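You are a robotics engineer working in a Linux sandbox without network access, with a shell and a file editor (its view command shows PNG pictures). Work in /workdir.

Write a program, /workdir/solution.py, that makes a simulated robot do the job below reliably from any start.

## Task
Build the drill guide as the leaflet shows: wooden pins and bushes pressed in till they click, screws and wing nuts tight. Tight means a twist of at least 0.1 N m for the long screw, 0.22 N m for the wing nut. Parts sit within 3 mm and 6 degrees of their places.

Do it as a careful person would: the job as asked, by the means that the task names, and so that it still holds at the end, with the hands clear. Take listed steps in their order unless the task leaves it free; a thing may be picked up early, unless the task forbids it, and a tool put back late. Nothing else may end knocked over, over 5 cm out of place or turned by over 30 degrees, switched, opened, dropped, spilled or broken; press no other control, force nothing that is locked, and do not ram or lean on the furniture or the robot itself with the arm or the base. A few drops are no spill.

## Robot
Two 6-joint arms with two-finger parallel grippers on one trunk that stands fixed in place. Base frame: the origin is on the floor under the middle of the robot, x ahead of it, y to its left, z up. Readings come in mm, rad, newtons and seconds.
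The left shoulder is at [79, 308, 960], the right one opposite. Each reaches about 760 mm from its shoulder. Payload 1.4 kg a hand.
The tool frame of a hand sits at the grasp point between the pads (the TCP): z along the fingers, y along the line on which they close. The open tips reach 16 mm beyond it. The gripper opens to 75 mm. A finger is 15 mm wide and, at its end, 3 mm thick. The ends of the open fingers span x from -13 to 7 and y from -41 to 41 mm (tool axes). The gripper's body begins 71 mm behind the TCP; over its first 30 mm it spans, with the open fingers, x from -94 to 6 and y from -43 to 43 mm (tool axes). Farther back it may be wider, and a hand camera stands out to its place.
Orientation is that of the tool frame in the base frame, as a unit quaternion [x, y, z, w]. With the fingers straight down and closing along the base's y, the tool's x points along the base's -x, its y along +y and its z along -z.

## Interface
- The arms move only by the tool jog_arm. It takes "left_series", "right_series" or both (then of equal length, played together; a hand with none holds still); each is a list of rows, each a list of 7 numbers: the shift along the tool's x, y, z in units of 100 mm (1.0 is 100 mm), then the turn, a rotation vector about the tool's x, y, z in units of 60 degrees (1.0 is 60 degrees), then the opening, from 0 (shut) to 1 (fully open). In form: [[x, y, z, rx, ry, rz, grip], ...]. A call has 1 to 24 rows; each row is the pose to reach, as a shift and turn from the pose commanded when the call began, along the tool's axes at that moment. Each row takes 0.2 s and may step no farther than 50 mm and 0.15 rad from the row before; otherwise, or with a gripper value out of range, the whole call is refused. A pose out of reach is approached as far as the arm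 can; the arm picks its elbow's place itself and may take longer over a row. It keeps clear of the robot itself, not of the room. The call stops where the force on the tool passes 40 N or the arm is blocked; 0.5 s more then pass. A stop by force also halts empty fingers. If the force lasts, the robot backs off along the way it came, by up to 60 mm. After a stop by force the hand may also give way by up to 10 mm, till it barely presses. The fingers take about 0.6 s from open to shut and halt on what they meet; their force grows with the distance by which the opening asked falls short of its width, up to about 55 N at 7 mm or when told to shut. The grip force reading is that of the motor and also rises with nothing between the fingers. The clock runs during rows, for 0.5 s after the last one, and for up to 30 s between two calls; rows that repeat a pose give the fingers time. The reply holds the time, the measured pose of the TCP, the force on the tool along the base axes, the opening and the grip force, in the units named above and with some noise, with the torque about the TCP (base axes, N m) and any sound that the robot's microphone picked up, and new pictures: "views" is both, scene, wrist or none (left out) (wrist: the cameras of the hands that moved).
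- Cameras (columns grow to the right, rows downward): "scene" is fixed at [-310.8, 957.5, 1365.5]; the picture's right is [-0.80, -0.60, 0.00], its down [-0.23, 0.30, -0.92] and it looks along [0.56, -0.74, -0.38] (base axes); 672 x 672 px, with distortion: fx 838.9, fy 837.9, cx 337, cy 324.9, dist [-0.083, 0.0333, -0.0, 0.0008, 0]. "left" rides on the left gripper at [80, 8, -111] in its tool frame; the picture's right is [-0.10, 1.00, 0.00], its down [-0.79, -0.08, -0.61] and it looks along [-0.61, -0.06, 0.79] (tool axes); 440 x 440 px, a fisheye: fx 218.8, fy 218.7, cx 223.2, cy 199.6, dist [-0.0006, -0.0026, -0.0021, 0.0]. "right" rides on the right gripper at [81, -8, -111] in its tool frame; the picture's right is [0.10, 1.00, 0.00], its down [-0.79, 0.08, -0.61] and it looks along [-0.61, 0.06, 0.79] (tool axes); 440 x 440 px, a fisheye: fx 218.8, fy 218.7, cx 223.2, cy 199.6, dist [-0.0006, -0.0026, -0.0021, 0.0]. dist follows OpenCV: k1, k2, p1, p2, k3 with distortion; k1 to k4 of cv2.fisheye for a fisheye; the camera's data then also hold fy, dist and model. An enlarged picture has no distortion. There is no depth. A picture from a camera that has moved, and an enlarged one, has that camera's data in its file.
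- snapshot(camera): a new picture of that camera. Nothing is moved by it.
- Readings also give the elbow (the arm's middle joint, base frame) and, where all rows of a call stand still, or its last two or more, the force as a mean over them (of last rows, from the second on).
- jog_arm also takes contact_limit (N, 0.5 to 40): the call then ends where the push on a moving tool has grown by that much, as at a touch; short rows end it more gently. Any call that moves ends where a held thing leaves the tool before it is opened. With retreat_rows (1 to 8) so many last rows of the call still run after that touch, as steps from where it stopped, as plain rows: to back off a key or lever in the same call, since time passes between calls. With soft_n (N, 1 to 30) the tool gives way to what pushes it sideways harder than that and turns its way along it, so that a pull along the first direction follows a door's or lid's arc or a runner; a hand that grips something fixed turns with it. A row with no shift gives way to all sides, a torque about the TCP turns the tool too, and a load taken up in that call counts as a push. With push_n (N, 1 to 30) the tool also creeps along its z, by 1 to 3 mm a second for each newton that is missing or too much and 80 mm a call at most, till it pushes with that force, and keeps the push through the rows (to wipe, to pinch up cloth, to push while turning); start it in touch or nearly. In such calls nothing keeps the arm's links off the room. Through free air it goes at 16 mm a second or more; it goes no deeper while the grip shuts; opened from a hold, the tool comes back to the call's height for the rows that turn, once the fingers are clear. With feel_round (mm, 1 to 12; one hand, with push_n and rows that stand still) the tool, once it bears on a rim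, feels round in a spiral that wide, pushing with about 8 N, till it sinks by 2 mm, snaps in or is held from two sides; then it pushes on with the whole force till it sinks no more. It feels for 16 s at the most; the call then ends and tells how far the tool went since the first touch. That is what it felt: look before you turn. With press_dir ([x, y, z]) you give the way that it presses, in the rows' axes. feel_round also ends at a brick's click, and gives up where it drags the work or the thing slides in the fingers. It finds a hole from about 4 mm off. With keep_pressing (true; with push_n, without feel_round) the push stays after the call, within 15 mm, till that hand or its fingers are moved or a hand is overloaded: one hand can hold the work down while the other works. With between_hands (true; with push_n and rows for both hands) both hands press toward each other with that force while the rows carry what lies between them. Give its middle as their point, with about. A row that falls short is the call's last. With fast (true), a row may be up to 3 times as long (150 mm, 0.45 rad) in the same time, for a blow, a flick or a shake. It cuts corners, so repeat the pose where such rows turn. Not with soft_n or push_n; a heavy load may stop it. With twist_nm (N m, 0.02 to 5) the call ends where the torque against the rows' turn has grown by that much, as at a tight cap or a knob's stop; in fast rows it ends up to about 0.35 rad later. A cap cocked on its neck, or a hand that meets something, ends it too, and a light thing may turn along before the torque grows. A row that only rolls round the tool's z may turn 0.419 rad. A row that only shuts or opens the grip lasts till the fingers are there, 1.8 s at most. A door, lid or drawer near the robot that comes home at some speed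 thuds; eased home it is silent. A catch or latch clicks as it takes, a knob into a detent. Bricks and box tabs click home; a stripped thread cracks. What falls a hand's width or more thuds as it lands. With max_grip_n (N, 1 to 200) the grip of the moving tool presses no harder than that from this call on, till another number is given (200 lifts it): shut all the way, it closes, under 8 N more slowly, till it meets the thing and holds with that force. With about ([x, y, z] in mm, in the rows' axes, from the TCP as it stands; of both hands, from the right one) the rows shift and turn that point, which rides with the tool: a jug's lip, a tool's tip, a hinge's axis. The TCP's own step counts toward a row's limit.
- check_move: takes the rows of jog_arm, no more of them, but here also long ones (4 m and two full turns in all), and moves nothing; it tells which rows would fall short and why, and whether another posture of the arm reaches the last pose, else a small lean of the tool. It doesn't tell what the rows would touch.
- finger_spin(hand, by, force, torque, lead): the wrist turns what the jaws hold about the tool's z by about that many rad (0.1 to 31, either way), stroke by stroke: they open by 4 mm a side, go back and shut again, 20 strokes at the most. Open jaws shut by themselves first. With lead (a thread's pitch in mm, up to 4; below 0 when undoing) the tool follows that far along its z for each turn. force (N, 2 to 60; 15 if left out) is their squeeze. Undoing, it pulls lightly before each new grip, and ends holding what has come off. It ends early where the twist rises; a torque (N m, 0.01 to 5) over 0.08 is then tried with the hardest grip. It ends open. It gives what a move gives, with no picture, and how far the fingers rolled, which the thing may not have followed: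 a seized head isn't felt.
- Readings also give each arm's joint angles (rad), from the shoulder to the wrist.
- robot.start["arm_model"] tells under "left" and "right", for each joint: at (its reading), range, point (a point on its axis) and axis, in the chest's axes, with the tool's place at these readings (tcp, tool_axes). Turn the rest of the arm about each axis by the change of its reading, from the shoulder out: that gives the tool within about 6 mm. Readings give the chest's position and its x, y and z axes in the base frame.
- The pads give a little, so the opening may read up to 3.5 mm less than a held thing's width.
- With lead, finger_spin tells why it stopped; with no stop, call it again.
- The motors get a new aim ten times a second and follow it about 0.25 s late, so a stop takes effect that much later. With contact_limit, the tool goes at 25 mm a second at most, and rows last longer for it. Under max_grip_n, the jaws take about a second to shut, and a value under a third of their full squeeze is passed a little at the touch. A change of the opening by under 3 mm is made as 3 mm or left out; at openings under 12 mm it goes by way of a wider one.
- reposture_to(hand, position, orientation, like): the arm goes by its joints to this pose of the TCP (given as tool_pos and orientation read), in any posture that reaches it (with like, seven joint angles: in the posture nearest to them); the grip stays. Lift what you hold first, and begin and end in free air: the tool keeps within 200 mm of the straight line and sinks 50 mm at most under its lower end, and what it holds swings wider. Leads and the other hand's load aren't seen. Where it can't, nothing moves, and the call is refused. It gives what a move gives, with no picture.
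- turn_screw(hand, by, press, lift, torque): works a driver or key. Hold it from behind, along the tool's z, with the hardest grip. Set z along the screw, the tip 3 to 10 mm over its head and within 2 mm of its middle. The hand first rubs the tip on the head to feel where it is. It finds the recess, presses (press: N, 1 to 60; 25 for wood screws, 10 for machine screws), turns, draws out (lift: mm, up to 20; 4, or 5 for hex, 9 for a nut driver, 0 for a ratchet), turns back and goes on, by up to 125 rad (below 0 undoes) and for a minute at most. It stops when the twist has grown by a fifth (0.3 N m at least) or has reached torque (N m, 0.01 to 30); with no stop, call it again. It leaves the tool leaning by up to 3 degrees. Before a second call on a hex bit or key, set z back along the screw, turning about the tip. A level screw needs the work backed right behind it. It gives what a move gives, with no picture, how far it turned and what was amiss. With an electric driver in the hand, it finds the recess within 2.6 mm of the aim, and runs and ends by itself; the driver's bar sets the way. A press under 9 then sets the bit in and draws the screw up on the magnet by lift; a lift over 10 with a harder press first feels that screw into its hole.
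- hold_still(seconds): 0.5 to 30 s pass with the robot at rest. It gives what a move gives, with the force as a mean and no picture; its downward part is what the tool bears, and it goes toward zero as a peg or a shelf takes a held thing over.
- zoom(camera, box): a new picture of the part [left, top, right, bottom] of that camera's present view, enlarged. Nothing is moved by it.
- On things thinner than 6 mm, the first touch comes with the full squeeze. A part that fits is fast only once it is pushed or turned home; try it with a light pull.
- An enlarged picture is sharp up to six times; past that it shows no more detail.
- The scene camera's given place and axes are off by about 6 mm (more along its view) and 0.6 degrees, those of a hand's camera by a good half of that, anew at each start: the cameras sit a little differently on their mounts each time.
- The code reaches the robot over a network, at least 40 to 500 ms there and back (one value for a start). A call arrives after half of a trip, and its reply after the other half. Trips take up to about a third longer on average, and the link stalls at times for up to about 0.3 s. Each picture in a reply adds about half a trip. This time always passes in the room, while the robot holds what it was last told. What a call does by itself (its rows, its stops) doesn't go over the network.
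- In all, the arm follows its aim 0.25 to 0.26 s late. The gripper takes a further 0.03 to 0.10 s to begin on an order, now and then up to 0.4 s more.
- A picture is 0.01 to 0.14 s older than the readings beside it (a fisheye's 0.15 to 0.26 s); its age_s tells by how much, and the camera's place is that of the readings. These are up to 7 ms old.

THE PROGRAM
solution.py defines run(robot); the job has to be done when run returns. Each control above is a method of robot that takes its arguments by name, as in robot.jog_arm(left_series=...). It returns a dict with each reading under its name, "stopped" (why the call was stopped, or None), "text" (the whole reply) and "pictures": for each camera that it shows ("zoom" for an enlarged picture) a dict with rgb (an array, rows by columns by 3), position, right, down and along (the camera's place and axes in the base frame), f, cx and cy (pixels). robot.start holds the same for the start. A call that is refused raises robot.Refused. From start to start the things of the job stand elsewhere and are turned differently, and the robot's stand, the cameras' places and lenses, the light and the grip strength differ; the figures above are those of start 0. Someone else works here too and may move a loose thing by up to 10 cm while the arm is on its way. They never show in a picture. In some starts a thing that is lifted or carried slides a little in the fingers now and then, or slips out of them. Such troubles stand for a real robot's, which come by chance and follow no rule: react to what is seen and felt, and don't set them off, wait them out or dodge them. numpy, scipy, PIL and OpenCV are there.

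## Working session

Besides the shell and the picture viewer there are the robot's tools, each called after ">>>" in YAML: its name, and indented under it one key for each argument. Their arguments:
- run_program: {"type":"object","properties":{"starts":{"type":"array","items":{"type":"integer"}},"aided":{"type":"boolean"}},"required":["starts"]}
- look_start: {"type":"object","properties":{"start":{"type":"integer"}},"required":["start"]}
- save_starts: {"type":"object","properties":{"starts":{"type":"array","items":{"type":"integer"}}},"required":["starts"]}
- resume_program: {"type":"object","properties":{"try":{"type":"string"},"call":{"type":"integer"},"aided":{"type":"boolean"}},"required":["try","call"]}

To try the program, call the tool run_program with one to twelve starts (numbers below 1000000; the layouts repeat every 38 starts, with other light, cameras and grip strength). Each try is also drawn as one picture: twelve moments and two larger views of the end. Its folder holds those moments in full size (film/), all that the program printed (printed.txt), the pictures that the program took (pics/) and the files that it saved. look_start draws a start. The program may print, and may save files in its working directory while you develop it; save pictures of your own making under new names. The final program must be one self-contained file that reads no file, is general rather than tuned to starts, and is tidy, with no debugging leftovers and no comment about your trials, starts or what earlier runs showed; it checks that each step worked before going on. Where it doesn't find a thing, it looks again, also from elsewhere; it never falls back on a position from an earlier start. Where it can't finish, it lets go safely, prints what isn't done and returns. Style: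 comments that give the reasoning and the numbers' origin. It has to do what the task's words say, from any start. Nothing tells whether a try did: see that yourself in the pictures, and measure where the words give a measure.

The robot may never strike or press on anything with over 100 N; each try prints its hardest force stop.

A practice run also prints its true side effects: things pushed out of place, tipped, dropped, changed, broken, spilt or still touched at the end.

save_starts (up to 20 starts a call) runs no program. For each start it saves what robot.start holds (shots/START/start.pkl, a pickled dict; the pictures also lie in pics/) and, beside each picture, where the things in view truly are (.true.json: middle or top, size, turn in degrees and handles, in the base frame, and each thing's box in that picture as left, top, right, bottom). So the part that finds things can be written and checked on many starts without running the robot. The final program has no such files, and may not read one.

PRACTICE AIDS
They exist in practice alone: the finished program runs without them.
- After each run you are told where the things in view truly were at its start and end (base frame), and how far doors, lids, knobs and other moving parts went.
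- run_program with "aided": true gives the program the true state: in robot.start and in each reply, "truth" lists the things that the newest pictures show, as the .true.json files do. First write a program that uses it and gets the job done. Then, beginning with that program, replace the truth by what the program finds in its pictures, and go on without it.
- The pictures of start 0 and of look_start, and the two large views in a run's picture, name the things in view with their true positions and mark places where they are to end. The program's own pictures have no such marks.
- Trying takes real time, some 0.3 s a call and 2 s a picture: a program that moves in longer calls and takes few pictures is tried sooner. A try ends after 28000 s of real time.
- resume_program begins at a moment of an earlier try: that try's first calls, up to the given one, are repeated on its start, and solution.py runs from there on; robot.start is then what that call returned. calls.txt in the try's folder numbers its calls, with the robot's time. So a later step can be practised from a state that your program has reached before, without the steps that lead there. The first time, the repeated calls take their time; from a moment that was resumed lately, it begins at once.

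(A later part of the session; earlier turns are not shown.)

```bash
cd /workdir && cat src/30_arm.py
```

```text
# ======================================================================================
# The arms
# ======================================================================================

# Joint ranges and link lengths are those of robot.start["arm_model"], written for the six
# joints that move: base yaw, shoulder, elbow, wrist pitch, wrist yaw, roll.
JOINT_LOW = np.array([-2.5, -1.536, -1.536, -1.536, -1.536, -2.059])
JOINT_HIGH = np.array([2.5, 2.059, 1.483, 1.536, 1.536, 2.059])
JOINT_AXES = np.array([Z, Y, Y, Y, Z, X])
LINKS = np.array([(20, 0, 0), (0, 0, 264), (245, 0, 60), (74, 0, 0), (0, 0, 0), (166.3, 0, -44)], float)
TOOL_AXES = np.array([[0, 0, 1.0], [0, 1, 0], [-1, 0, 0]])
STIFFNESS = np.array([72, 72, 72, 9, 8, 10.0])  # N m per rad, from pressing on the mat
FLEX = 0.25  # mm per N: by so much the readings go on down when the tool is held up
LINK_MASSES = np.array([0, 1.4, 1.0, 0.45, 0.4, 0.7])  # kg, rough: they only shape the sag


def chain(q):
    """The frame of each link at its joint, and last the tool's pose, from the arm's foot."""
    frames, R, p = [], np.eye(3), np.zeros(3)
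    for angle, axis, link in zip(q, JOINT_AXES, LINKS):
        R = R @ turn(axis * angle)
        frames.append(pose(p, R))
        p = p + R @ link
    return frames + [pose(p, R @ TOOL_AXES)]


def joints_for(T):
    """Joint angles for a tool pose (or a stack of them), elbow up. Out of reach, the arm is stretched."""
    wrist = T[..., :3, 3] - 166.3 * T[..., :3, 2] - 44 * T[..., :3, 0]
    yaw = np.arctan2(wrist[..., 1], wrist[..., 0])
    cos, sin = np.cos(yaw)[..., None], np.sin(yaw)[..., None]
    outward, sideways = cos * T[..., 0, :3] + sin * T[..., 1, :3], cos * T[..., 1, :3] - sin * T[..., 0, :3]
    side, roll = np.arcsin(np.clip(sideways[..., 2], -1, 1)), np.arctan2(sideways[..., 0], sideways[..., 1])
    pitch = np.arctan2(-T[..., 2, 2], outward[..., 2])
    out, up = np.hypot(wrist[..., 0], wrist[..., 1]) - 20 - 74 * np.cos(pitch), wrist[..., 2] + 74 * np.sin(pitch)
    upper, fore = 264, np.hypot(245, 60)
    bend = np.arccos(np.clip((out ** 2 + up ** 2 - upper ** 2 - fore ** 2) / (2 * upper * fore), -1, 1))
    shoulder = np.arctan2(out, up) - np.arctan2(fore * np.sin(bend), upper + fore * np.cos(bend))
    elbow = bend - np.arctan2(245, 60)
    return np.stack([yaw, shoulder, elbow, pitch - shoulder - elbow, side, roll], -1)


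def weight_torques(q):
    """What the arm's own weight puts on each joint, N m."""
    frames = chain(q)
    origins = np.array([frame[:3, 3] for frame in frames]) / 1000
    weights = np.outer(LINK_MASSES, -9.81 * Z)
    moments = np.cross((origins[:-1] + origins[1:]) / 2, weights)
    about_joints = np.cumsum(moments[::-1], 0)[::-1] - np.cross(origins[:-1], np.cumsum(weights[::-1], 0)[::-1])
    return np.array([frame[:3, :3] @ axis @ m for frame, axis, m in zip(frames, JOINT_AXES, about_joints)])


def levers(q):
    """How far (m) the fingertips move for one rad of each joint."""
    frames = chain(q)
    tip = place(frames[-1], 12 * Z)
    return np.array([np.cross(frame[:3, :3] @ axis, tip - frame[:3, 3]) for frame, axis in zip(frames, JOINT_AXES)]) / 1000


USUAL_TORQUES = weight_torques([0, 0.7, -0.2, 0.9, 0, 0])  # at work over the mat


def finger_pieces(opening):
    """The two fingers as convex pieces in the tool's frame: a blunt tip, a wedge and a long heel.

    The tips end at 16 mm, but are felt to touch about 1 mm sooner.
    """
    sections = [(17, -5, 3), (-11, -30, 7.5), (-35, -54, 17), (-48, -96, 22), (-71, -96, 28)]  # z, back edge, thickness
    return [np.vstack([block((back, 6.5), side * (opening / 2 + np.array([0, thick])), (z,))
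                       for z, back, thick in piece])
            for side in (-1, 1) for piece in (sections[:2], sections[1:3], sections[2:])]


HAND_PIECES = [block((-96, 8), (-45, 45), (-88, -66)), block((-74, -14), (-30, 30), (-205, -88))]
CAMERA_PIECES = [np.array([(x, y, z) for x, z in ((82, -137), (99, -124), (87, -106), (70, -119)) for y in (-22, 22)], float),
                 block((-14, 72), (-14, 14), (-128, -116))]

# An arm's errors: its foot's place (3), joint zeros (6), sag per N m (6), the camera's seat
# (3 + 3) and the foot's tilt (2). The spreads follow the figures given for the robot.
ERROR_SPREAD = np.r_[150, 150, 3, [0.02] * 6, 1e-5, 0.0015, 0.0015, 0.008, 0.008, 1e-5,
                     [3.5] * 3, [0.007] * 3, [0.012] * 2]


class Arm:
    """One arm. Its methods take and give true poses in the bench's frame."""

    def __init__(self, robot, name, latest):
        self.robot, self.name, self.latest = robot, name, latest
        self.side = 1 if name == "left" else -1
        self.foot = np.array([60.0, 300.0 * self.side, 960.0])
        self.errors = np.zeros(len(ERROR_SPREAD))
        self.lens = {key: value for key, value in robot.start["pictures"][name].items() if key != "rgb"}
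        self.mount = inverse(self.read_pose()) @ shifted(camera_pose(self.lens), -self.foot)
        self.opening, self.aim = 75.0, self.read_pose()
        self.held, self.hold = None, None  # what the fingers hold, and its pose in the tool's frame
        self.span, self.taken_from = 0.0, None  # the opening with which it was taken, and how it lay
        self.free = 0.0  # the upward force that is read with nothing borne
        self.heard = ""  # the sounds that came with this arm's moves

    # ---- between readings and truth

    def read(self, what):
        return self.latest[f"{self.name}_{what}"]

    def read_pose(self):
        axes = Rotation.from_quat(self.read("orientation")).as_matrix()
        return pose(np.array(self.read("tool_pos")) - self.foot, axes)

    def base(self):
        return self.foot + self.errors[:3]

    def stand(self, errors):
        return pose(self.foot + errors[:3], turn((*errors[21:23], 0)))

    def flange(self, q, torques, errors):
        return self.stand(errors) @ chain(q + errors[3:9] + errors[9:15] * torques)[-1]

    def seat(self, errors):
        return pose(errors[15:18], turn(errors[18:21]))

    def true_pose(self, reading):
        q = joints_for(reading)
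        return self.flange(q, weight_torques(q), self.errors)

    def joints(self, T):
        """The joint readings at which the tool truly is at T."""
        q = joints_for(inverse(self.stand(self.errors)) @ T) - self.errors[3:9]
        return q - self.errors[9:15] * weight_torques(q)

    def pose(self):
        return self.true_pose(self.read_pose())

    def eye(self):
        """The camera's true pose in the tool's frame."""
        return self.mount @ self.seat(self.errors)

    def width(self):
        return self.read("gripper_width")

    def slack(self, T):
        """How far (rad) the joints stay from their limits and from a straight elbow at T."""
        q = joints_for(inverse(self.stand(self.errors)) @ T)
        read = q - self.errors[3:9] - self.errors[9:15] * USUAL_TORQUES
        straight = np.minimum(q[..., 2], read[..., 2]) + np.arctan2(245, 60) - 0.25
        return np.minimum(np.minimum(read - JOINT_LOW, JOINT_HIGH - read).min(-1), straight)

    def off_body(self, T):
        """The room (mm) that is left at T between the hand and the robot's own shelf and feet.

        check_move shows that it keeps the camera's middle 40 mm from them, and the fingers,
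        counted as wide open, 20 mm. The shelf ends 90 mm ahead of the shoulders and 90 mm
        under them; the camera keeps 50 mm higher still, or the shelf would block its view.
        """
        points = place(self.aim_for(T), np.vstack([self.mount[:3, 3], *finger_pieces(75)]))
        points[0, 2] -= 50
        shelf = np.hypot(np.maximum(points[:, 0] - 90, 0), np.maximum(points[:, 2] + 90, 0))
        room = np.minimum(shelf, np.hypot(points[:, 0], points[:, 1]) - 50)
        return min(room[0] - 40, room[1:].min() - 20)

    # ---- moving

    def call(self, control, **arguments):
        reply = getattr(self.robot, control)(**arguments)
        self.latest.update(reply)
        self.heard += f"{reply.get('heard') or ''} "
        if reply.get("heard"):  # DEV
            note("HEARD", reply["heard"])  # DEV
        if self.held and self.opening == 0 and abs(self.width() - self.span) > 2.5:
            self.span = self.width()
            self.anchor()
            raise Lost(self.held, "has slipped in the fingers" if self.span > 1.5 else "has slipped out of the fingers")
        return reply

    def jog(self, rows, **options):
        return self.call("jog_arm", **{f"{self.name}_series": rows}, **options)

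    def send(self, aims, **options):
        """Runs through aims, given as the poses that would be read. Returns why it stopped early, if it did."""
        path = [self.aim]
        for aim in aims:
            distance, angle = gap(path[-1], aim)
            count = int(np.ceil(max(distance / 48, angle / 0.146) / (3 if options.get("fast") else 1)))
            path += [blend(path[-1], aim, i / count) for i in range(1, count)] + [aim]
        for first in range(1, len(path), 24):
            steps = inverse(self.aim) @ path[first:first + 24]
            reply = self.jog([[*(T[:3, 3] / 100).tolist(), *(turn_vector(T) / np.radians(60)).tolist(),
                               self.opening / 75] for T in steps], **options)
            if reply["stopped"] or "out of reach" in reply["text"]:
                self.anchor()
                return reply["stopped"] or "a pose was out of reach"
            self.aim = path[first + len(steps) - 1]
        return None

    def anchor(self):
        """Makes the present pose the commanded one, where that is no longer known."""
        self.call("reposture_to", hand=self.name, position=self.read("tool_pos"),
                  orientation=self.read("orientation"), like=self.read("joint angles"))
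        self.aim = self.read_pose()

    def aim_for(self, T, push=0.0):
        """What to aim at for the tool to be at T and to push down there (N)."""
        q = self.joints(T)
        return chain(q - levers(q) @ Z * push / STIFFNESS)[-1]

    def line(self, goal, step=20.0, swing=0.12):
        start = self.pose()
        distance, angle = gap(start, goal)
        count = int(np.ceil(max(distance / step, angle / swing, 1)))
        return [blend(start, goal, (i + 1) / count) for i in range(count)]

    def follow(self, poses, wait=2, **options):
        """Runs through poses, bearing what is held. The rows of waiting let the arm come to rest."""
        weight = WEIGHTS.get(self.held.kind, 0) if self.held else 0
        aims = [self.aim_for(T, -weight) for T in poses]
        return self.send(aims + aims[-1:] * wait, **options)

    def aim_moved(self, shift, push=0.0):
        """The aim moved on by a shift (mm) and by more downward push (N).

        Sideways shifts go mostly to the soft wrist joints: the friction of shoulder and elbow
        would swallow them, and in touch they then change the downward push least.
        """
        arms = levers(joints_for(self.read_pose()))
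        yields = arms / STIFFNESS[:, None]
        force = np.linalg.solve(arms.T @ yields, np.multiply(shift, (1, 1, 0)) / 1000) - push * Z
        return chain(joints_for(shifted(self.aim, Z * shift[2])) + yields @ force)[-1]

    def nudge(self, shift=(0, 0, 0), push=0.0, rows=1, wait=2):
        goal = self.aim_moved(shift, push)
        return self.send([blend(self.aim, goal, min((i + 1) / rows, 1)) for i in range(rows + wait)])

    def wiggle(self, *radii):
        """Circles the aim round its place. In touch that is a sideways force of 1 N for 4 mm."""
        return self.send([self.aim_moved(point) for radius in radii for point in circle(radius, 0, count=6)] + [self.aim] * 2)

    def trim(self, goal, across=0.6, up=1.5, tries=5):
        """Takes out the few mm by which friction and sag leave the tool off a pose."""
        for _ in range(tries):
            miss = goal[:3, 3] - self.pose()[:3, 3]
            off = np.array([np.hypot(*miss[:2]) > across] * 2 + [abs(miss[2]) > up])
            if not off.any() or self.nudge(np.clip(miss * off * 0.9, -6, 6)):
                break

    def rise(self, height):
        """Straight up, slowly, as the fingers or the part may still be between things. Friction swallows the first 5 mm."""
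        steps = [shifted(self.pose(), Z * dz) for dz in np.arange(height + 5, 1, -4.0)[::-1]]
        self.follow([T for T in steps if self.slack(T) > 0] or [self.pose()])

    def relax(self):
        """Takes the push off, so that the arm does not spring when it lets go, but stays in touch."""
        load = self.bearing() - self.free
        if load > 2:
            rest, rows = shifted(self.read_pose(), Z * FLEX * (load - 1)), int(load / 4) + 2
            self.send([blend(self.aim, rest, min((i + 1) / rows, 1)) for i in range(rows + 1)])

    def bearing(self):
        """The upward force on the tool. It is good to about 1 N; the sideways ones are not."""
        return self.read("contact_force")[2]

    def twist(self):
        """The torque (N m) of the roll joint. Its lag behind the aim tells that better than the reading."""
        return STIFFNESS[5] * turn_vector(inverse(self.read_pose()) @ self.aim)[2]

    def grip(self, opening, **options):
        """Moves the fingers alone and returns the opening that they reach."""
        self.opening = float(np.clip(opening, 0, 75))
        self.jog([[0.0] * 6 + [self.opening / 75]] * 3, **options)
        return self.width()

    # ---- looking

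    def snapshot(self):
        return View(self, self.robot.snapshot(camera=self.name)["pictures"][self.name])

    def close_up(self, points, margin=6.0):
        """An enlarged picture that holds the given points, with a margin in mm."""
        local = place(inverse(self.pose() @ self.eye()), np.atleast_2d(points))
        pixels = project(self.lens, local)
        half = np.ptp(pixels, axis=0).max() / 2 + margin * self.lens["f"] / np.linalg.norm(local, axis=1).min()
        half = np.clip(half, 37, 150)  # a box of 74 px is the sixfold enlargement
        centre = np.clip((pixels.min(0) + pixels.max(0)) / 2, half, 439 - half)
        box = np.r_[centre - half, centre + half].tolist()
        return View(self, self.robot.zoom(camera=self.name, box=box)["pictures"]["zoom"])
```

```bash
cd /workdir && cat src/75_seating.py
```

```text
# ======================================================================================
# Setting a part into its seat
# ======================================================================================

class Seat:
    """Where a part belongs, in the board's frame.

    travel: how far it goes down after it has met the rim of its hole, or the top of its peg.
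    caught: from that depth on it cannot tip out any more. early: how much sooner than at the
    bottom the hand may let go.
    """

    def __init__(self, kind, position, travel, caught, early, push=6):
        self.kind, self.local, self.travel, self.caught, self.early = kind, pose(position), travel, caught, early
        self.push, self.entered, self.depth = push, 3.5 if kind in SLABS else 1.3, travel - early + 2

    def poses(self, cell):
        """All poses in which the part is right."""
        T = cell.board.pose @ self.local
        return T @ SPINS if self.kind in ROUND or self.kind == "wing nut" else np.array(flips(self.kind, T))

    def places(self, cell, thing):
        return Places(cell, thing, self.poses(cell), early=self.early,
                      measure=turning_strain if self.kind == "wing nut" else fine_strain)


# The leaflet's steps 2 to 10, in its order.
SEATS = ([Seat("pin", (40, y, 9), 12, 5, 2, 14) for y in (48, -48)]
         + [Seat("fence", (40, 0, 21), 32, 8, 1, 8), Seat("plate", (30, 0, 41), 12, 5, 1, 9)]
         + [Seat("screw", (40, y, 15), 38, 8, 24) for y in (80, -80)]
         + [Seat("red bush" if i % 2 else "blue bush", (17, 96 - 32 * i, 43), 10, 5, 0) for i in range(7)]
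         + [Seat("stop block", (0, y, 21), 29, 14, 1) for y in (155, -155)]
         + [Seat("washer", (0, y, 41), 9, 3, 4) for y in (155, -155)]
         + [Seat("wing nut", (0, y, 43), 7, 1.5, 3) for y in (155, -155)]
         + [Seat("index pin", (41, 0, 43), 10, 4, 2)])
ON_PLATE = ("screw", "blue bush", "red bush", "index pin")


def sight_work(cell, kind, views, point, reach=7.0):
    """Fits what a part of this kind is set onto; the whole work is moved with it.

    Only what is rigid with the part's seat is fitted; all else just hides things.
    Its height is left as it is: the arm knows that better than a picture's scale tells it.
    Returns how well the pictures bear the fit out.
    """
    rigid = ("plate",) if kind in ON_PLATE else ("board", "pin", "fence")
    members = [thing for thing in cell.things if thing.kind in rigid and (thing.seat or thing.kind == "board")]
    solid = Solid.joined([(thing.solid, inverse(members[0].pose) @ thing.pose) for thing in members])
    solid.middle = place(inverse(members[0].pose), point)
    arm = views[0].arm
    if arm.held:
        arm.held.pose = views[0].tool @ arm.hold
    cover = [(thing.solid, thing.pose) for thing in cell.things if thing not in members
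             and np.linalg.norm(thing.middle - point) < thing.solid.radius + 90]
    T = search(solid, [members[0].pose], views, view_grid(views[-1], point, reach, reach / 8, 0), cover, most=200)[0]
    T, support = fit(solid, T, views, freedom((3 * X, 3 * Y), (0.012 * Z,)), max(reach / 4, 0.8), cover)
    note("work", kind, (views[-1], solid, T), support, place(T, solid.middle) - point, np.degrees(heading(T[:3, 0])))
    if support > 0.45:
        cell.move(members[0], T)
    return support


class Setting:
    """A held part on its way into its seat, where it is to lie in the pose `target`."""

    def __init__(self, cell, arm, seat, target):
        self.cell, self.arm, self.seat, self.thing = cell, arm, seat, arm.held
        self.board = cell.board
        self.local = inverse(self.board.pose) @ target
        self.touch = 2.2 + WEIGHTS.get(seat.kind, 0)  # N

    def entry(self):
        """The part's pose where it meets the rim of its hole, or the top of its peg."""
        return shifted(self.board.pose @ self.local, self.seat.travel * Z)

    def mouth(self):
        """The tool's pose for that."""
        return self.entry() @ inverse(self.arm.hold)

    def picture(self):
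        return self.arm.close_up(place(self.arm.pose() @ self.arm.hold, self.thing.solid.corners), 16)

    def first_look(self, offset):
        self.cell.travel(self.arm, shifted(self.mouth(), offset))
        views = [self.arm.snapshot()] + ([] if self.thing.kind in SLABS else [self.picture()])
        look_in_hand(self.arm, views[-1])
        sight_work(self.cell, self.thing.kind, views, self.entry()[:3, 3])

    def feel_level(self):
        """Sets the part down beside its seat, to learn where along the camera's ray it is held.

        One camera cannot tell a part that is lower from one that is nearer; a touch can.
        """
        arm, obstacles = self.arm, self.cell.obstacles()
        # Only across the ray is the part's place sure enough for it to miss the hole.
        across = unit(np.cross((self.entry() - self.mouth() @ arm.eye())[:3, 3], Z))
        aside = max(6 * across, -6 * across, key=lambda v: obstacles.around(arm, shifted(self.mouth(), v), arm.width()))
        self.first_look(14 * Z + aside)
        beside = shifted(self.mouth(), aside)
        arm.follow(arm.line(shifted(beside, 6 * Z), 6))
        arm.trim(shifted(beside, 6 * Z), 1.5, 5)
        depth = lower(arm, beside, 10, self.touch)
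        ray = (beside @ arm.hold - beside @ arm.eye())[:3, 3]
        note("felt", depth, arm.bearing() - arm.free)
        arm.hold = inverse(beside) @ shifted(beside @ arm.hold, ray / ray[2] * depth)

    def try_mouth(self):
        """Comes down on the seat from just above. Returns how deep the part goes at a light touch."""
        arm = self.arm
        if self.thing.kind in SLABS:
            # A slab would hide the pins, so it is looked at on their near side.
            self.first_look(12 * Z - 42 * self.board.pose[:3, 0])
            arm.follow(arm.line(shifted(self.mouth(), 8 * Z), 8))
        else:
            arm.follow([shifted(arm.pose(), 4 * Z), shifted(self.mouth(), 4 * Z)])
            view = self.picture()
            look_in_hand(arm, view, afresh=False)
            sight_work(self.cell, self.thing.kind, [view], self.entry()[:3, 3], 3)
        arm.trim(shifted(self.mouth(), 4 * Z), 0.7, 5, 3)
        depth = lower(arm, self.mouth(), self.seat.depth, self.touch)
        note("hop", (arm.pose() - self.mouth())[:3, 3], depth)
        return depth

    def catch_thread(self):
        """Turns a nut on the stud's end under a light push, then tries it with a light pull."""
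        arm, start, obstacles = self.arm, self.arm.pose(), self.cell.obstacles()
        stroke = [swung(start, (start @ arm.hold)[:3, 3], -Z * np.radians(STEP * i)) for i in range(24)]
        stroke[1:] = itertools.takewhile(lambda T: arm.slack(T) > 0.05 and obstacles.around(arm, T, 40) > 0, stroke[1:])
        arm.send([arm.aim_for(T, push=3) for T in stroke], twist_nm=0.4)
        end = arm.pose()
        arm.follow([shifted(end, height * Z) for height in (3, 6, 9)])  # 9 mm pull with about 3 N
        note("caught", len(stroke), (end - start)[:3, 3], (arm.pose() - end)[:3, 3], arm.bearing() - arm.free, (self.picture(),))
        if arm.pose()[2, 3] < end[2, 3] + 4:
            arm.follow([end])
            return True
        arm.follow([shifted(T, 9 * Z) for T in stroke[::-1]])
        return False

    def set_in(self):
        """Returns whether the part has gone in so far that it cannot tip out.

        The arm is too soft to slide a part to its hole (it sticks, then jumps), so each try
        comes from above.
        """
        if self.thing.kind not in SLABS:
            self.feel_level()
        for _ in range(6):
            depth = self.try_mouth()
            if self.thing.kind == "wing nut":
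                if self.catch_thread():
                    return True
                continue
            if depth > self.seat.entered:
                depth = lower(self.arm, self.mouth(), self.seat.depth, self.seat.push, touching=True)
                note("pushed", (self.arm.pose() - self.mouth())[:3, 3], depth, (self.picture(),))
            if self.seat.entered < depth < self.seat.caught:
                self.arm.wiggle(5, 9)
                depth = lower(self.arm, self.mouth(), self.seat.depth, self.seat.push, touching=True)
                note("wiggled", (self.arm.pose() - self.mouth())[:3, 3], depth, (self.picture(),))
            if depth > self.seat.caught:
                return True
        return False


def reach_for(cell, point, tip, opening, *without, onward=0 * Z):
    """The arm, and its pose, that most easily puts a point of the tool on a point of the bench and moves on from there."""
    obstacles, best = cell.obstacles(*without), (np.inf, None, None)
    axes = [hand_axes(yaw, lean) for yaw in range(-120, 121, 15) for lean in range(-15, 61, 5)]
    tools = np.array([pose(point - R @ tip, R) for R in axes])
    for arm in cell.arms:
        costs = (strain(arm, tools) + strain(arm, pose(onward) @ tools)) / 2
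        for i in np.argsort(costs)[:60]:
            if costs[i] < best[0]:
                best = min(best, (costs[i] + cramp(obstacles, arm, tools[i], opening), arm, tools[i]), key=lambda b: b[0])
    if best[1] is None:
        raise Trouble(f"no hand gets at the place {point.round()}")
    return best[1:]


def measure(cell, arm, thing):
    """How high (mm) a part stands over its seat, and how well the picture shows it there."""
    board, seat = cell.board, thing.seat
    local = inverse(board.pose) @ nearest_alike(thing.kind, board.pose @ seat.local, thing.pose)
    view = arm.snapshot() if thing.kind in SLABS else arm.close_up(place(board.pose @ local, thing.solid.corners), 14)
    sight_work(cell, thing.kind, [view], place(board.pose @ local, seat.travel * Z))
    home, cover = board.pose @ local, neighbours(cell, thing, thing.middle)
    turns = np.radians(np.arange(-90, 90, 7.5) if thing.kind == "wing nut" else [0])
    T = search(thing.solid, [home @ flat_pose(0, 0, 0, yaw) for yaw in turns], [view], np.outer(np.arange(-2, seat.travel + 1, 0.4), Z), cover, most=200)[0]
    free = freedom((3 * Z, 0.3 * X, 0.3 * Y), (0.02 * X, 0.02 * Y, 0.05 * Z))
    T, support = fit(thing.solid, T, [view], free, 1, cover, pivot=home[:3, 3] + seat.travel * Z)
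    note("high", thing.kind, (view, thing.solid, T), support, (T - home)[:3, 3])
    if support > SURE:
        thing.pose = T
    return (thing.pose - home)[2, 3], support


def press(cell, thing, force):
    """Presses on a part's top with the fingertips, till it clicks or bears `force`. Returns its height then."""
    # The tips stand either side of a bush's bore and of a stud.
    opening, tip = {"blue bush": 9, "red bush": 9, "stop block": 14, "washer": 14}.get(thing.kind, 0), TIP

    def top():
        return place(thing.pose, thing.solid.high[2] * Z)

    arm, T = reach_for(cell, top(), tip, opening, thing)
    cell.travel(arm, shifted(T, 12 * Z), 24)
    measure(cell, arm, thing)
    arm.grip(opening)
    T = shifted(T, top() - place(T, tip))
    arm.follow(arm.line(shifted(T, 3 * Z), 4))
    arm.trim(shifted(T, 3 * Z), 1.0, 5)
    lower(arm, T, 8, 2.2)
    arm.heard = ""
    for _ in range(16):
        load = arm.bearing() - arm.free
        note("push", (arm.pose() - T)[:3, 3], load)
        # The robot stops a push at 40 N, but a quarter of a second late: a last quick step gets past that.
        step = force + 1.5 - load if load > 28 else min(4, force + 1.5 - load)
        if "snap" in arm.heard or load > force or arm.nudge(push=step, rows=2, wait=0):
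            break
    note("pressed", (arm.close_up([top(), top() - 20 * Z], 16),))
    arm.follow([blend(arm.pose(), shifted(T, 12 * Z), share) for share in (0.3, 0.6, 1)])
    arm.grip(24)
    thing.clicked = "snap" in arm.heard
    return measure(cell, arm, thing)[0]
```

```bash
cd /workdir && cat src/70_handling.py src/88_search.py src/90_job.py
```

```text
# ======================================================================================
# Taking and putting
# ======================================================================================

HOVER = 22.0  # mm over a grasp: the fingers do not hide the part yet
TIP = np.array([2.0, 0, 17])  # in the tool's frame: what touches first at a usual lean
SURE = 0.33  # the bare mat bears a part's edges out to 0.25 at the most
SLABS = ("board", "fence", "plate")


def slab_fit(solid, T, views, cover=(), reach=3.0, pivot=None):
    return fit(solid, T, views, freedom((3 * X, 3 * Y, 0.4 * Z), (0.02 * Z,)), reach, cover, pivot)


def look_at(cell, arm, thing):
    """Updates a part's pose from close by. False where it is not there."""
    if thing.kind in SLABS:
        view, cover = arm.snapshot(), neighbours(cell, thing, thing.middle)
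        guesses = [thing.pose @ flat_pose(0, 0, 0, yaw) for yaw in np.radians((-3, -1.5, 0, 1.5, 3))]
        T = search(thing.solid, guesses, [view], grid(8, 1.5), cover, most=200)[0]
        T, support = slab_fit(thing.solid, T, [view], cover)
    else:
        view = arm.close_up(place(thing.pose, thing.solid.corners), 12)
        T, support = recognise(cell, thing.kind, thing.middle, [view], view_grid(view, thing.middle, 9, 0.8, 0.55), thing)
    note("look", thing.kind, (view, thing.solid, T), support, place(T, thing.solid.middle) - thing.middle, tilt_of(T))
    # The mat's edge and grain can pass for the long sides of a narrow slab.
    found = support > (0.48 if thing.kind in ("fence", "plate") else SURE)
    if found:
        cell.move(thing, nearest_alike(thing.kind, T, thing.pose))
    return found


def come_down(arm, goal, floor):
    """Lowers the open hand to a grasp. Where a pad has to meet the part very low, it feels for the floor."""
    arm.follow(arm.line(shifted(goal, 4 * Z), 6))
    arm.trim(shifted(goal, 4 * Z), up=4.5)
    room = place(goal, finger_points(arm.opening))[:, 2].min() - floor
    pad = place(goal, 12 * Z)[2] - abs(goal[2, 1]) * arm.opening
    lower(arm, goal, room + 4 if pad - floor < 6.5 else 0, 1.8)
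    if arm.bearing() - arm.free < 1.8:
        arm.trim(goal, 1.5, 1.8)
    elif np.hypot(*(goal - arm.pose())[:2, 3]) > 2:  # leaning fingers skid forward as they touch
        level = arm.pose()[2, 3] - goal[2, 3] + 0.7
        arm.relax()
        arm.trim(shifted(goal, level * Z), 1.5, 1.5, 3)


def lower(arm, goal, depth, most, touching=False):
    """Goes down past `goal` by up to `depth`, holding its x and y, till something bears `most` N.

    Returns how far below the goal the tool has come. Unless it may be touching already, its
    first readings tell what force is read with nothing borne.
    """
    readings = [arm.bearing()]
    for _ in range(30):
        if not touching:
            arm.free = np.median(readings[:3])
        miss, load = goal[:3, 3] - arm.pose()[:3, 3], readings[-1] - arm.free
        sunk = miss[2] - FLEX * max(load, 0)
        note("lower", miss, load)
        if sunk > depth - 0.7 or load > most:
            break
        across = np.clip(miss * (0.7, 0.7, 0), -2, 2)
        # In free air a step of the aim goes straight down; in touch it has to be a straight force.
        stopped = (arm.nudge(push=min(1.5 + load / 3, 0.7 + most - load), wait=1) if load > 1.8
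                   else arm.nudge(across - Z * min(depth - sunk + 0.5, 3.0 if sunk < 3 else 5.0), wait=1))
        if stopped:
            raise Trouble(f"the {arm.name} hand was stopped on its way down: {stopped}")
        readings.append(arm.bearing())
    return sunk


def take(cell, thing, grasp):
    """Takes a part with a planned grasp. False where the part turns out to lie otherwise."""
    arm, expected = grasp.arm, thing.pose
    cell.travel(arm, shifted(grasp.pose, HOVER * Z), grasp.opening)
    if not look_at(cell, arm, thing):
        raise Lost(thing, "is not where it was seen")
    goal = thing.pose @ inverse(expected) @ grasp.pose
    if gap(goal, grasp.pose)[0] > 8 or gap(goal, grasp.pose)[1] > 0.12 or np.isinf(cramp(cell.obstacles(thing), arm, shifted(goal, 1.5 * Z), arm.opening)):
        return False
    come_down(arm, goal, floor_at(cell, thing.middle[None], thing)[0])
    before = arm.pose()
    # Shut in two steps, the fingers do not flick away a part that they have caught badly.
    width = arm.grip(grasp.width - 6)
    if arm.opening and width > grasp.width - 4:
        width = arm.grip(0)
    note("grip", width, grasp.width, (inverse(goal) @ before)[:3, 3], (inverse(before) @ arm.pose())[:3, 3])
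    if not grasp.width - 4 < width < grasp.width + 2.5:
        thing.failures += 1
        let_go(cell, arm, grasp.opening)
        return False
    # The pads centre the part; along and across them it is where the hand came to rest.
    arm.held, arm.hold = thing, pose((inverse(blend(before, arm.pose(), 0.5)) @ goal)[:3, 3] * (1, 0, 1)) @ grasp.hold
    arm.span, arm.taken_from = width, thing.pose
    arm.rise(26)
    return True


def let_go(cell, arm, opening):
    """Opens the fingers and gets clear. If one is under the part, it is first drawn out like a spatula."""
    arm.relax()
    under = abs(arm.pose()[2, 1]) > 0.7
    arm.grip(arm.width() + 6 if under else opening)
    if arm.held:
        arm.held.pose, arm.held = arm.pose() @ arm.hold, None
    if under:
        arm.follow([shifted(arm.pose(), unit(arm.pose()[:3, 2] * (1, 1, 0)) * -way) for way in range(4, 25, 4)])
    arm.rise(HOVER - 2)


def put_down(cell, arm, target, opening):
    """Sets the held part down on a level top, by touch. One that has slipped may hang lower than is known."""
    thing = arm.held
    doubt = 14 * thing.lost
    cell.travel(arm, shifted(target @ inverse(arm.hold), (10 + doubt) * Z))
    if not thing.lost:
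        look_in_hand(arm, arm.snapshot() if thing.kind in SLABS else arm.close_up(place(arm.pose() @ arm.hold, thing.solid.corners), 12))
    goal = target @ inverse(arm.hold)
    arm.follow(arm.line(shifted(goal, (4 + doubt) * Z), 3))
    lower(arm, goal, 10 + doubt, 2.2 + WEIGHTS.get(thing.kind, 0))
    let_go(cell, arm, opening)
    if thing.kind in RIGHTS_ITSELF and tilt_of(thing.pose) < 35:
        thing.pose = swung(thing.pose, thing.pose[:3, 3], unit(np.cross(thing.pose[:3, 2], Z)) * np.radians(tilt_of(thing.pose)))
    thing.pose = let_down(cell, thing.kind, thing.pose, thing)


def look_in_hand(arm, view, afresh=True):
    """Updates the hold from a picture.

    afresh: the part has been carried, so it may have slid down or turned between the pads.
    """
    solid, T = arm.held.solid, view.tool @ arm.hold
    closing, pad = view.tool[:3, 1], place(view.tool, 11 * Z)
    level = unit(np.cross(closing, Z))
    # Seen end on, a part hardly shows its tilt: fit after fit would let that drift if it were left as free.
    shifts, tilt = ((2 * Z, 2.5 * unit(pad - view.eye)), 0.015) if afresh else ((), 0.004)
    free = freedom((*shifts, 0.6 * level, 0.5 * closing), (tilt * closing, tilt * level, 0.02 * Z))
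    guesses = [(T, 0)]
    if afresh:
        slides = np.array([up * Z + side * closing for up in np.arange(-7, 7.1, 0.5) for side in (-1, -0.5, 0, 0.5, 1)])
        guesses += [(search(solid, [swung(T, pad, closing * angle)], [view], slides, most=200)[0], 0.02 + 0.6 * abs(angle))
                    for angle in (0, -0.06, 0.06, -0.13, 0.13)]
    fits = [(*fit(solid, guess, [view], free, 1.2 if afresh else 0.6, pivot=pad), doubt) for guess, doubt in guesses]
    T, support, _ = max(fits, key=lambda result: result[1] - result[2])
    note("in hand", arm.held.kind, (view, solid, T), support, (T - view.tool @ arm.hold)[:3, 3], np.degrees(turn_vector(inverse(arm.hold) @ inverse(view.tool) @ T)))
    if support < 0.25:
        raise Lost(arm.held, "does not sit in the fingers as it was taken")
    arm.hold = inverse(view.tool) @ T


# ======================================================================================
# Looking for what is missing
# ======================================================================================

def look_from(cell, point, height, swing=0):
    """Brings the nearer hand over a point, turned aside by `swing` degrees. Returns its arm."""
    arm = min(cell.arms, key=lambda arm: np.linalg.norm(point - arm.base()))
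    T = cell.viewpoint(arm, *(point + height * Z), np.degrees(heading(point - arm.base())) + swing, 10)
    if T is None:
        raise Trouble(f"no camera gets a view of the place {point.round()}")
    cell.travel(arm, T, 75)
    return arm


def views_round(cell, point):
    """Pictures of all within 12 cm of a point. The camera trails the fingers, so they go beyond it."""
    points = [np.clip(point + (x, y, 0), (400, -490, MAT), (600, 400, MAT)) for x, y in ((-10, 0), (40, 75), (110, 0), (40, -75))]
    return [look_from(cell, point, 110).snapshot() for point in points]


def slab_guesses(cell, slab, views):
    """Rough poses of a slab: by its colour or its holes, and where it last was."""
    if slab.kind == "plate":
        found = [find_pattern(view, dark_spots(view), PLATE_HOLES, top + 12, 9) for view in views for top in (MAT, MAT + 21)]
        rough = [commonest([T for T, *_ in filter(None, found)])] if any(found) else []
    else:
        rough = [T for T in [find_slab(views, slab.kind)] if T is not None]
    return [settle_slab(slab.kind, T, views) for T in rough + [slab.pose]]


def look_for(cell, thing, views):
    """Moves a thing to where the pictures show one that is not known. Each such place is checked from close by."""
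    if thing.kind in SLABS:
        guesses = slab_guesses(cell, thing, views)
    else:
        guesses = [found.pose for found in find_parts(cell, thing.kind, 4, views, on_slabs=True)]
    for T in guesses:
        cell.move(thing, T)
        if look_at(cell, look_from(cell, thing.middle, 100 if thing.kind in SLABS else 45), thing):
            thing.lost = False
            return True
    return False


def find_again(cell, thing):
    """Looks round a lost thing's last place, then everywhere. A part that is not found is struck off."""
    if thing is not cell.board:
        cell.things.remove(thing)
    if not (look_for(cell, thing, views_round(cell, thing.middle)) or look_for(cell, thing, tour(cell))):
        raise Trouble(f"the {thing.kind} is nowhere to be seen")
    if thing is not cell.board:
        cell.things.append(thing)


def next_part(cell, seat):
    """The loose part that is likely to get to a seat most easily. If none is known, one is looked for."""
    things = [thing for thing in cell.all(seat.kind) if not thing.seat]
    if not things:
        things = [Thing(seat.kind, cell.board.pose)]
        if not look_for(cell, things[0], tour(cell)):
            raise Trouble(f"no {seat.kind} is to be seen")
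        cell.things += things
    goal = place(cell.board.pose, seat.local[:3, 3])
    return min(things, key=lambda thing: 200 * thing.failures + 2 * min(tilt_of(thing.pose), 90) + np.linalg.norm(thing.middle - goal))


# ======================================================================================
# The job
# ======================================================================================

def take_stock(cell):
    """Calibrates the arms and finds the parts. Pins and washers are first looked for in their holders."""
    cell.things = []
    for arm in cell.arms:
        arm.errors = 0 * arm.errors
        arm.anchor()
    views, fingers = survey(cell)
    poses = calibrate(cell, views, fingers)
    if "board" not in poses:
        raise Trouble("the board is nowhere to be seen")
    cell.things = [Thing(kind, T) for kind, T in poses.items()]
    cell.things += [Thing("pin", pose(point)) for point in PIN_PLACES] + [Thing("washer", pose(point)) for point in WASHER_PLACES]
    # The plainest first: what is known is left out of the search for the rest.
    for kind in ("stop block", "blue bush", "red bush", "index pin", "wing nut", "screw"):
        cell.things += find_parts(cell, kind, sum(seat.kind == kind for seat in SEATS), views)
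    note("stock", -1, [(t.kind, *t.middle.round().tolist(), round(tilt_of(t.pose))) for t in cell.things], cell)


def height_in_seat(cell, thing, arm=None):
    """How high a part stands over its seat. It is looked at from several sides before it counts as lost."""
    for swing in (0, -40, 40) if arm is None else (None, 0, -40, 40):
        if swing is not None:
            arm = look_from(cell, thing.middle, 45, swing)
        height, support = measure(cell, arm, thing)
        if support > SURE:
            return height
    thing.seat = None
    raise Lost(thing, "is not in its seat")


def put_in(cell, seat):
    """Sets a part loosely into a seat. Returns the part, and the arm that is over it."""
    thing = next_part(cell, seat)
    arm, target = deliver(cell, thing, seat)
    setting, arm.heard = Setting(cell, arm, seat, target), ""
    if not (setting.set_in() or setting.set_in()):
        thing.failures += 1
        raise Trouble(f"the {seat.kind} does not go in")
    let_go(cell, arm, arm.width() + 12)
    thing.seat, thing.clicked, thing.failures = seat, "snap" in arm.heard, 0
    thing.pose = nearest_alike(seat.kind, cell.board.pose @ seat.local, thing.pose)
    return thing, arm


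def build_in(cell, seat):
    """Fills a seat and makes its part fast. Called again after trouble, it goes on where it was."""
    seated = [(thing, None) for thing in cell.things if thing.seat is seat]
    thing, arm = seated[0] if seated else put_in(cell, seat)
    height = height_in_seat(cell, thing, arm)
    if seat.kind == "screw":
        done = tighten_screw(cell, thing)
    elif seat.kind == "wing nut":
        done = tighten_nut(cell, thing)
    elif seat.kind == "pin" or "bush" in seat.kind:
        height = height if thing.clicked else press(cell, thing, min(32 + 7 * thing.failures, 46))
        # A click may have gone unheard: a part that lies flush after three hard pushes is home.
        done = thing.clicked or thing.failures >= 2 and height < 1
    else:
        done = height < 1.5 or press(cell, thing, min(12 + 8 * thing.failures, 28)) < 2.5
    if not done:
        thing.failures += 1
        raise Trouble(f"the {seat.kind} is not home")


def free_hands(cell):
    """Puts down what the hands hold, and opens them where they are shut on something fixed."""
    for arm in cell.arms:
        thing = arm.held
        if thing and arm.width() < 1.5:
            thing.pose, thing.lost, arm.held = let_down(cell, thing.kind, arm.pose() @ arm.hold, thing), True, None
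        if arm.held:
            set_aside(cell, arm)
        elif arm.opening == 0:
            let_go(cell, arm, arm.width() + 12)


def persist(cell, robot, step, *arguments):
    """Does a step. After trouble the hands are freed, lost things are found, and it is begun anew."""
    for _ in range(10):
        try:
            free_hands(cell)
            for thing in [thing for thing in cell.things if thing.lost]:
                find_again(cell, thing)
            step(cell, *arguments)
            return True
        except (Trouble, robot.Refused) as trouble:
            print(f"Trouble: {trouble}")
            note("TROUBLE", trouble)
    return False


def stand_clear(cell):
    for arm in cell.arms:
        cell.park(arm)


def run(robot):
    cell, undone = Cell(robot), list(SEATS)
    if persist(cell, robot, take_stock):
        for seat in SEATS:
            # The board is drawn near before the first step, and again once fence and plate are on it.
            if seat is SEATS[0] or seat is SEATS[4]:
                persist(cell, robot, bring_board)
            if not persist(cell, robot, build_in, seat):
                break
            undone.remove(seat)
            note("DONE", SEATS.index(seat), seat.kind, cell)
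    for thing in cell.things:
        thing.lost = False
    persist(cell, robot, stand_clear)
    print(f"Not done: {', '.join(seat.kind for seat in undone)}." if undone else "The drill guide is built.")
```

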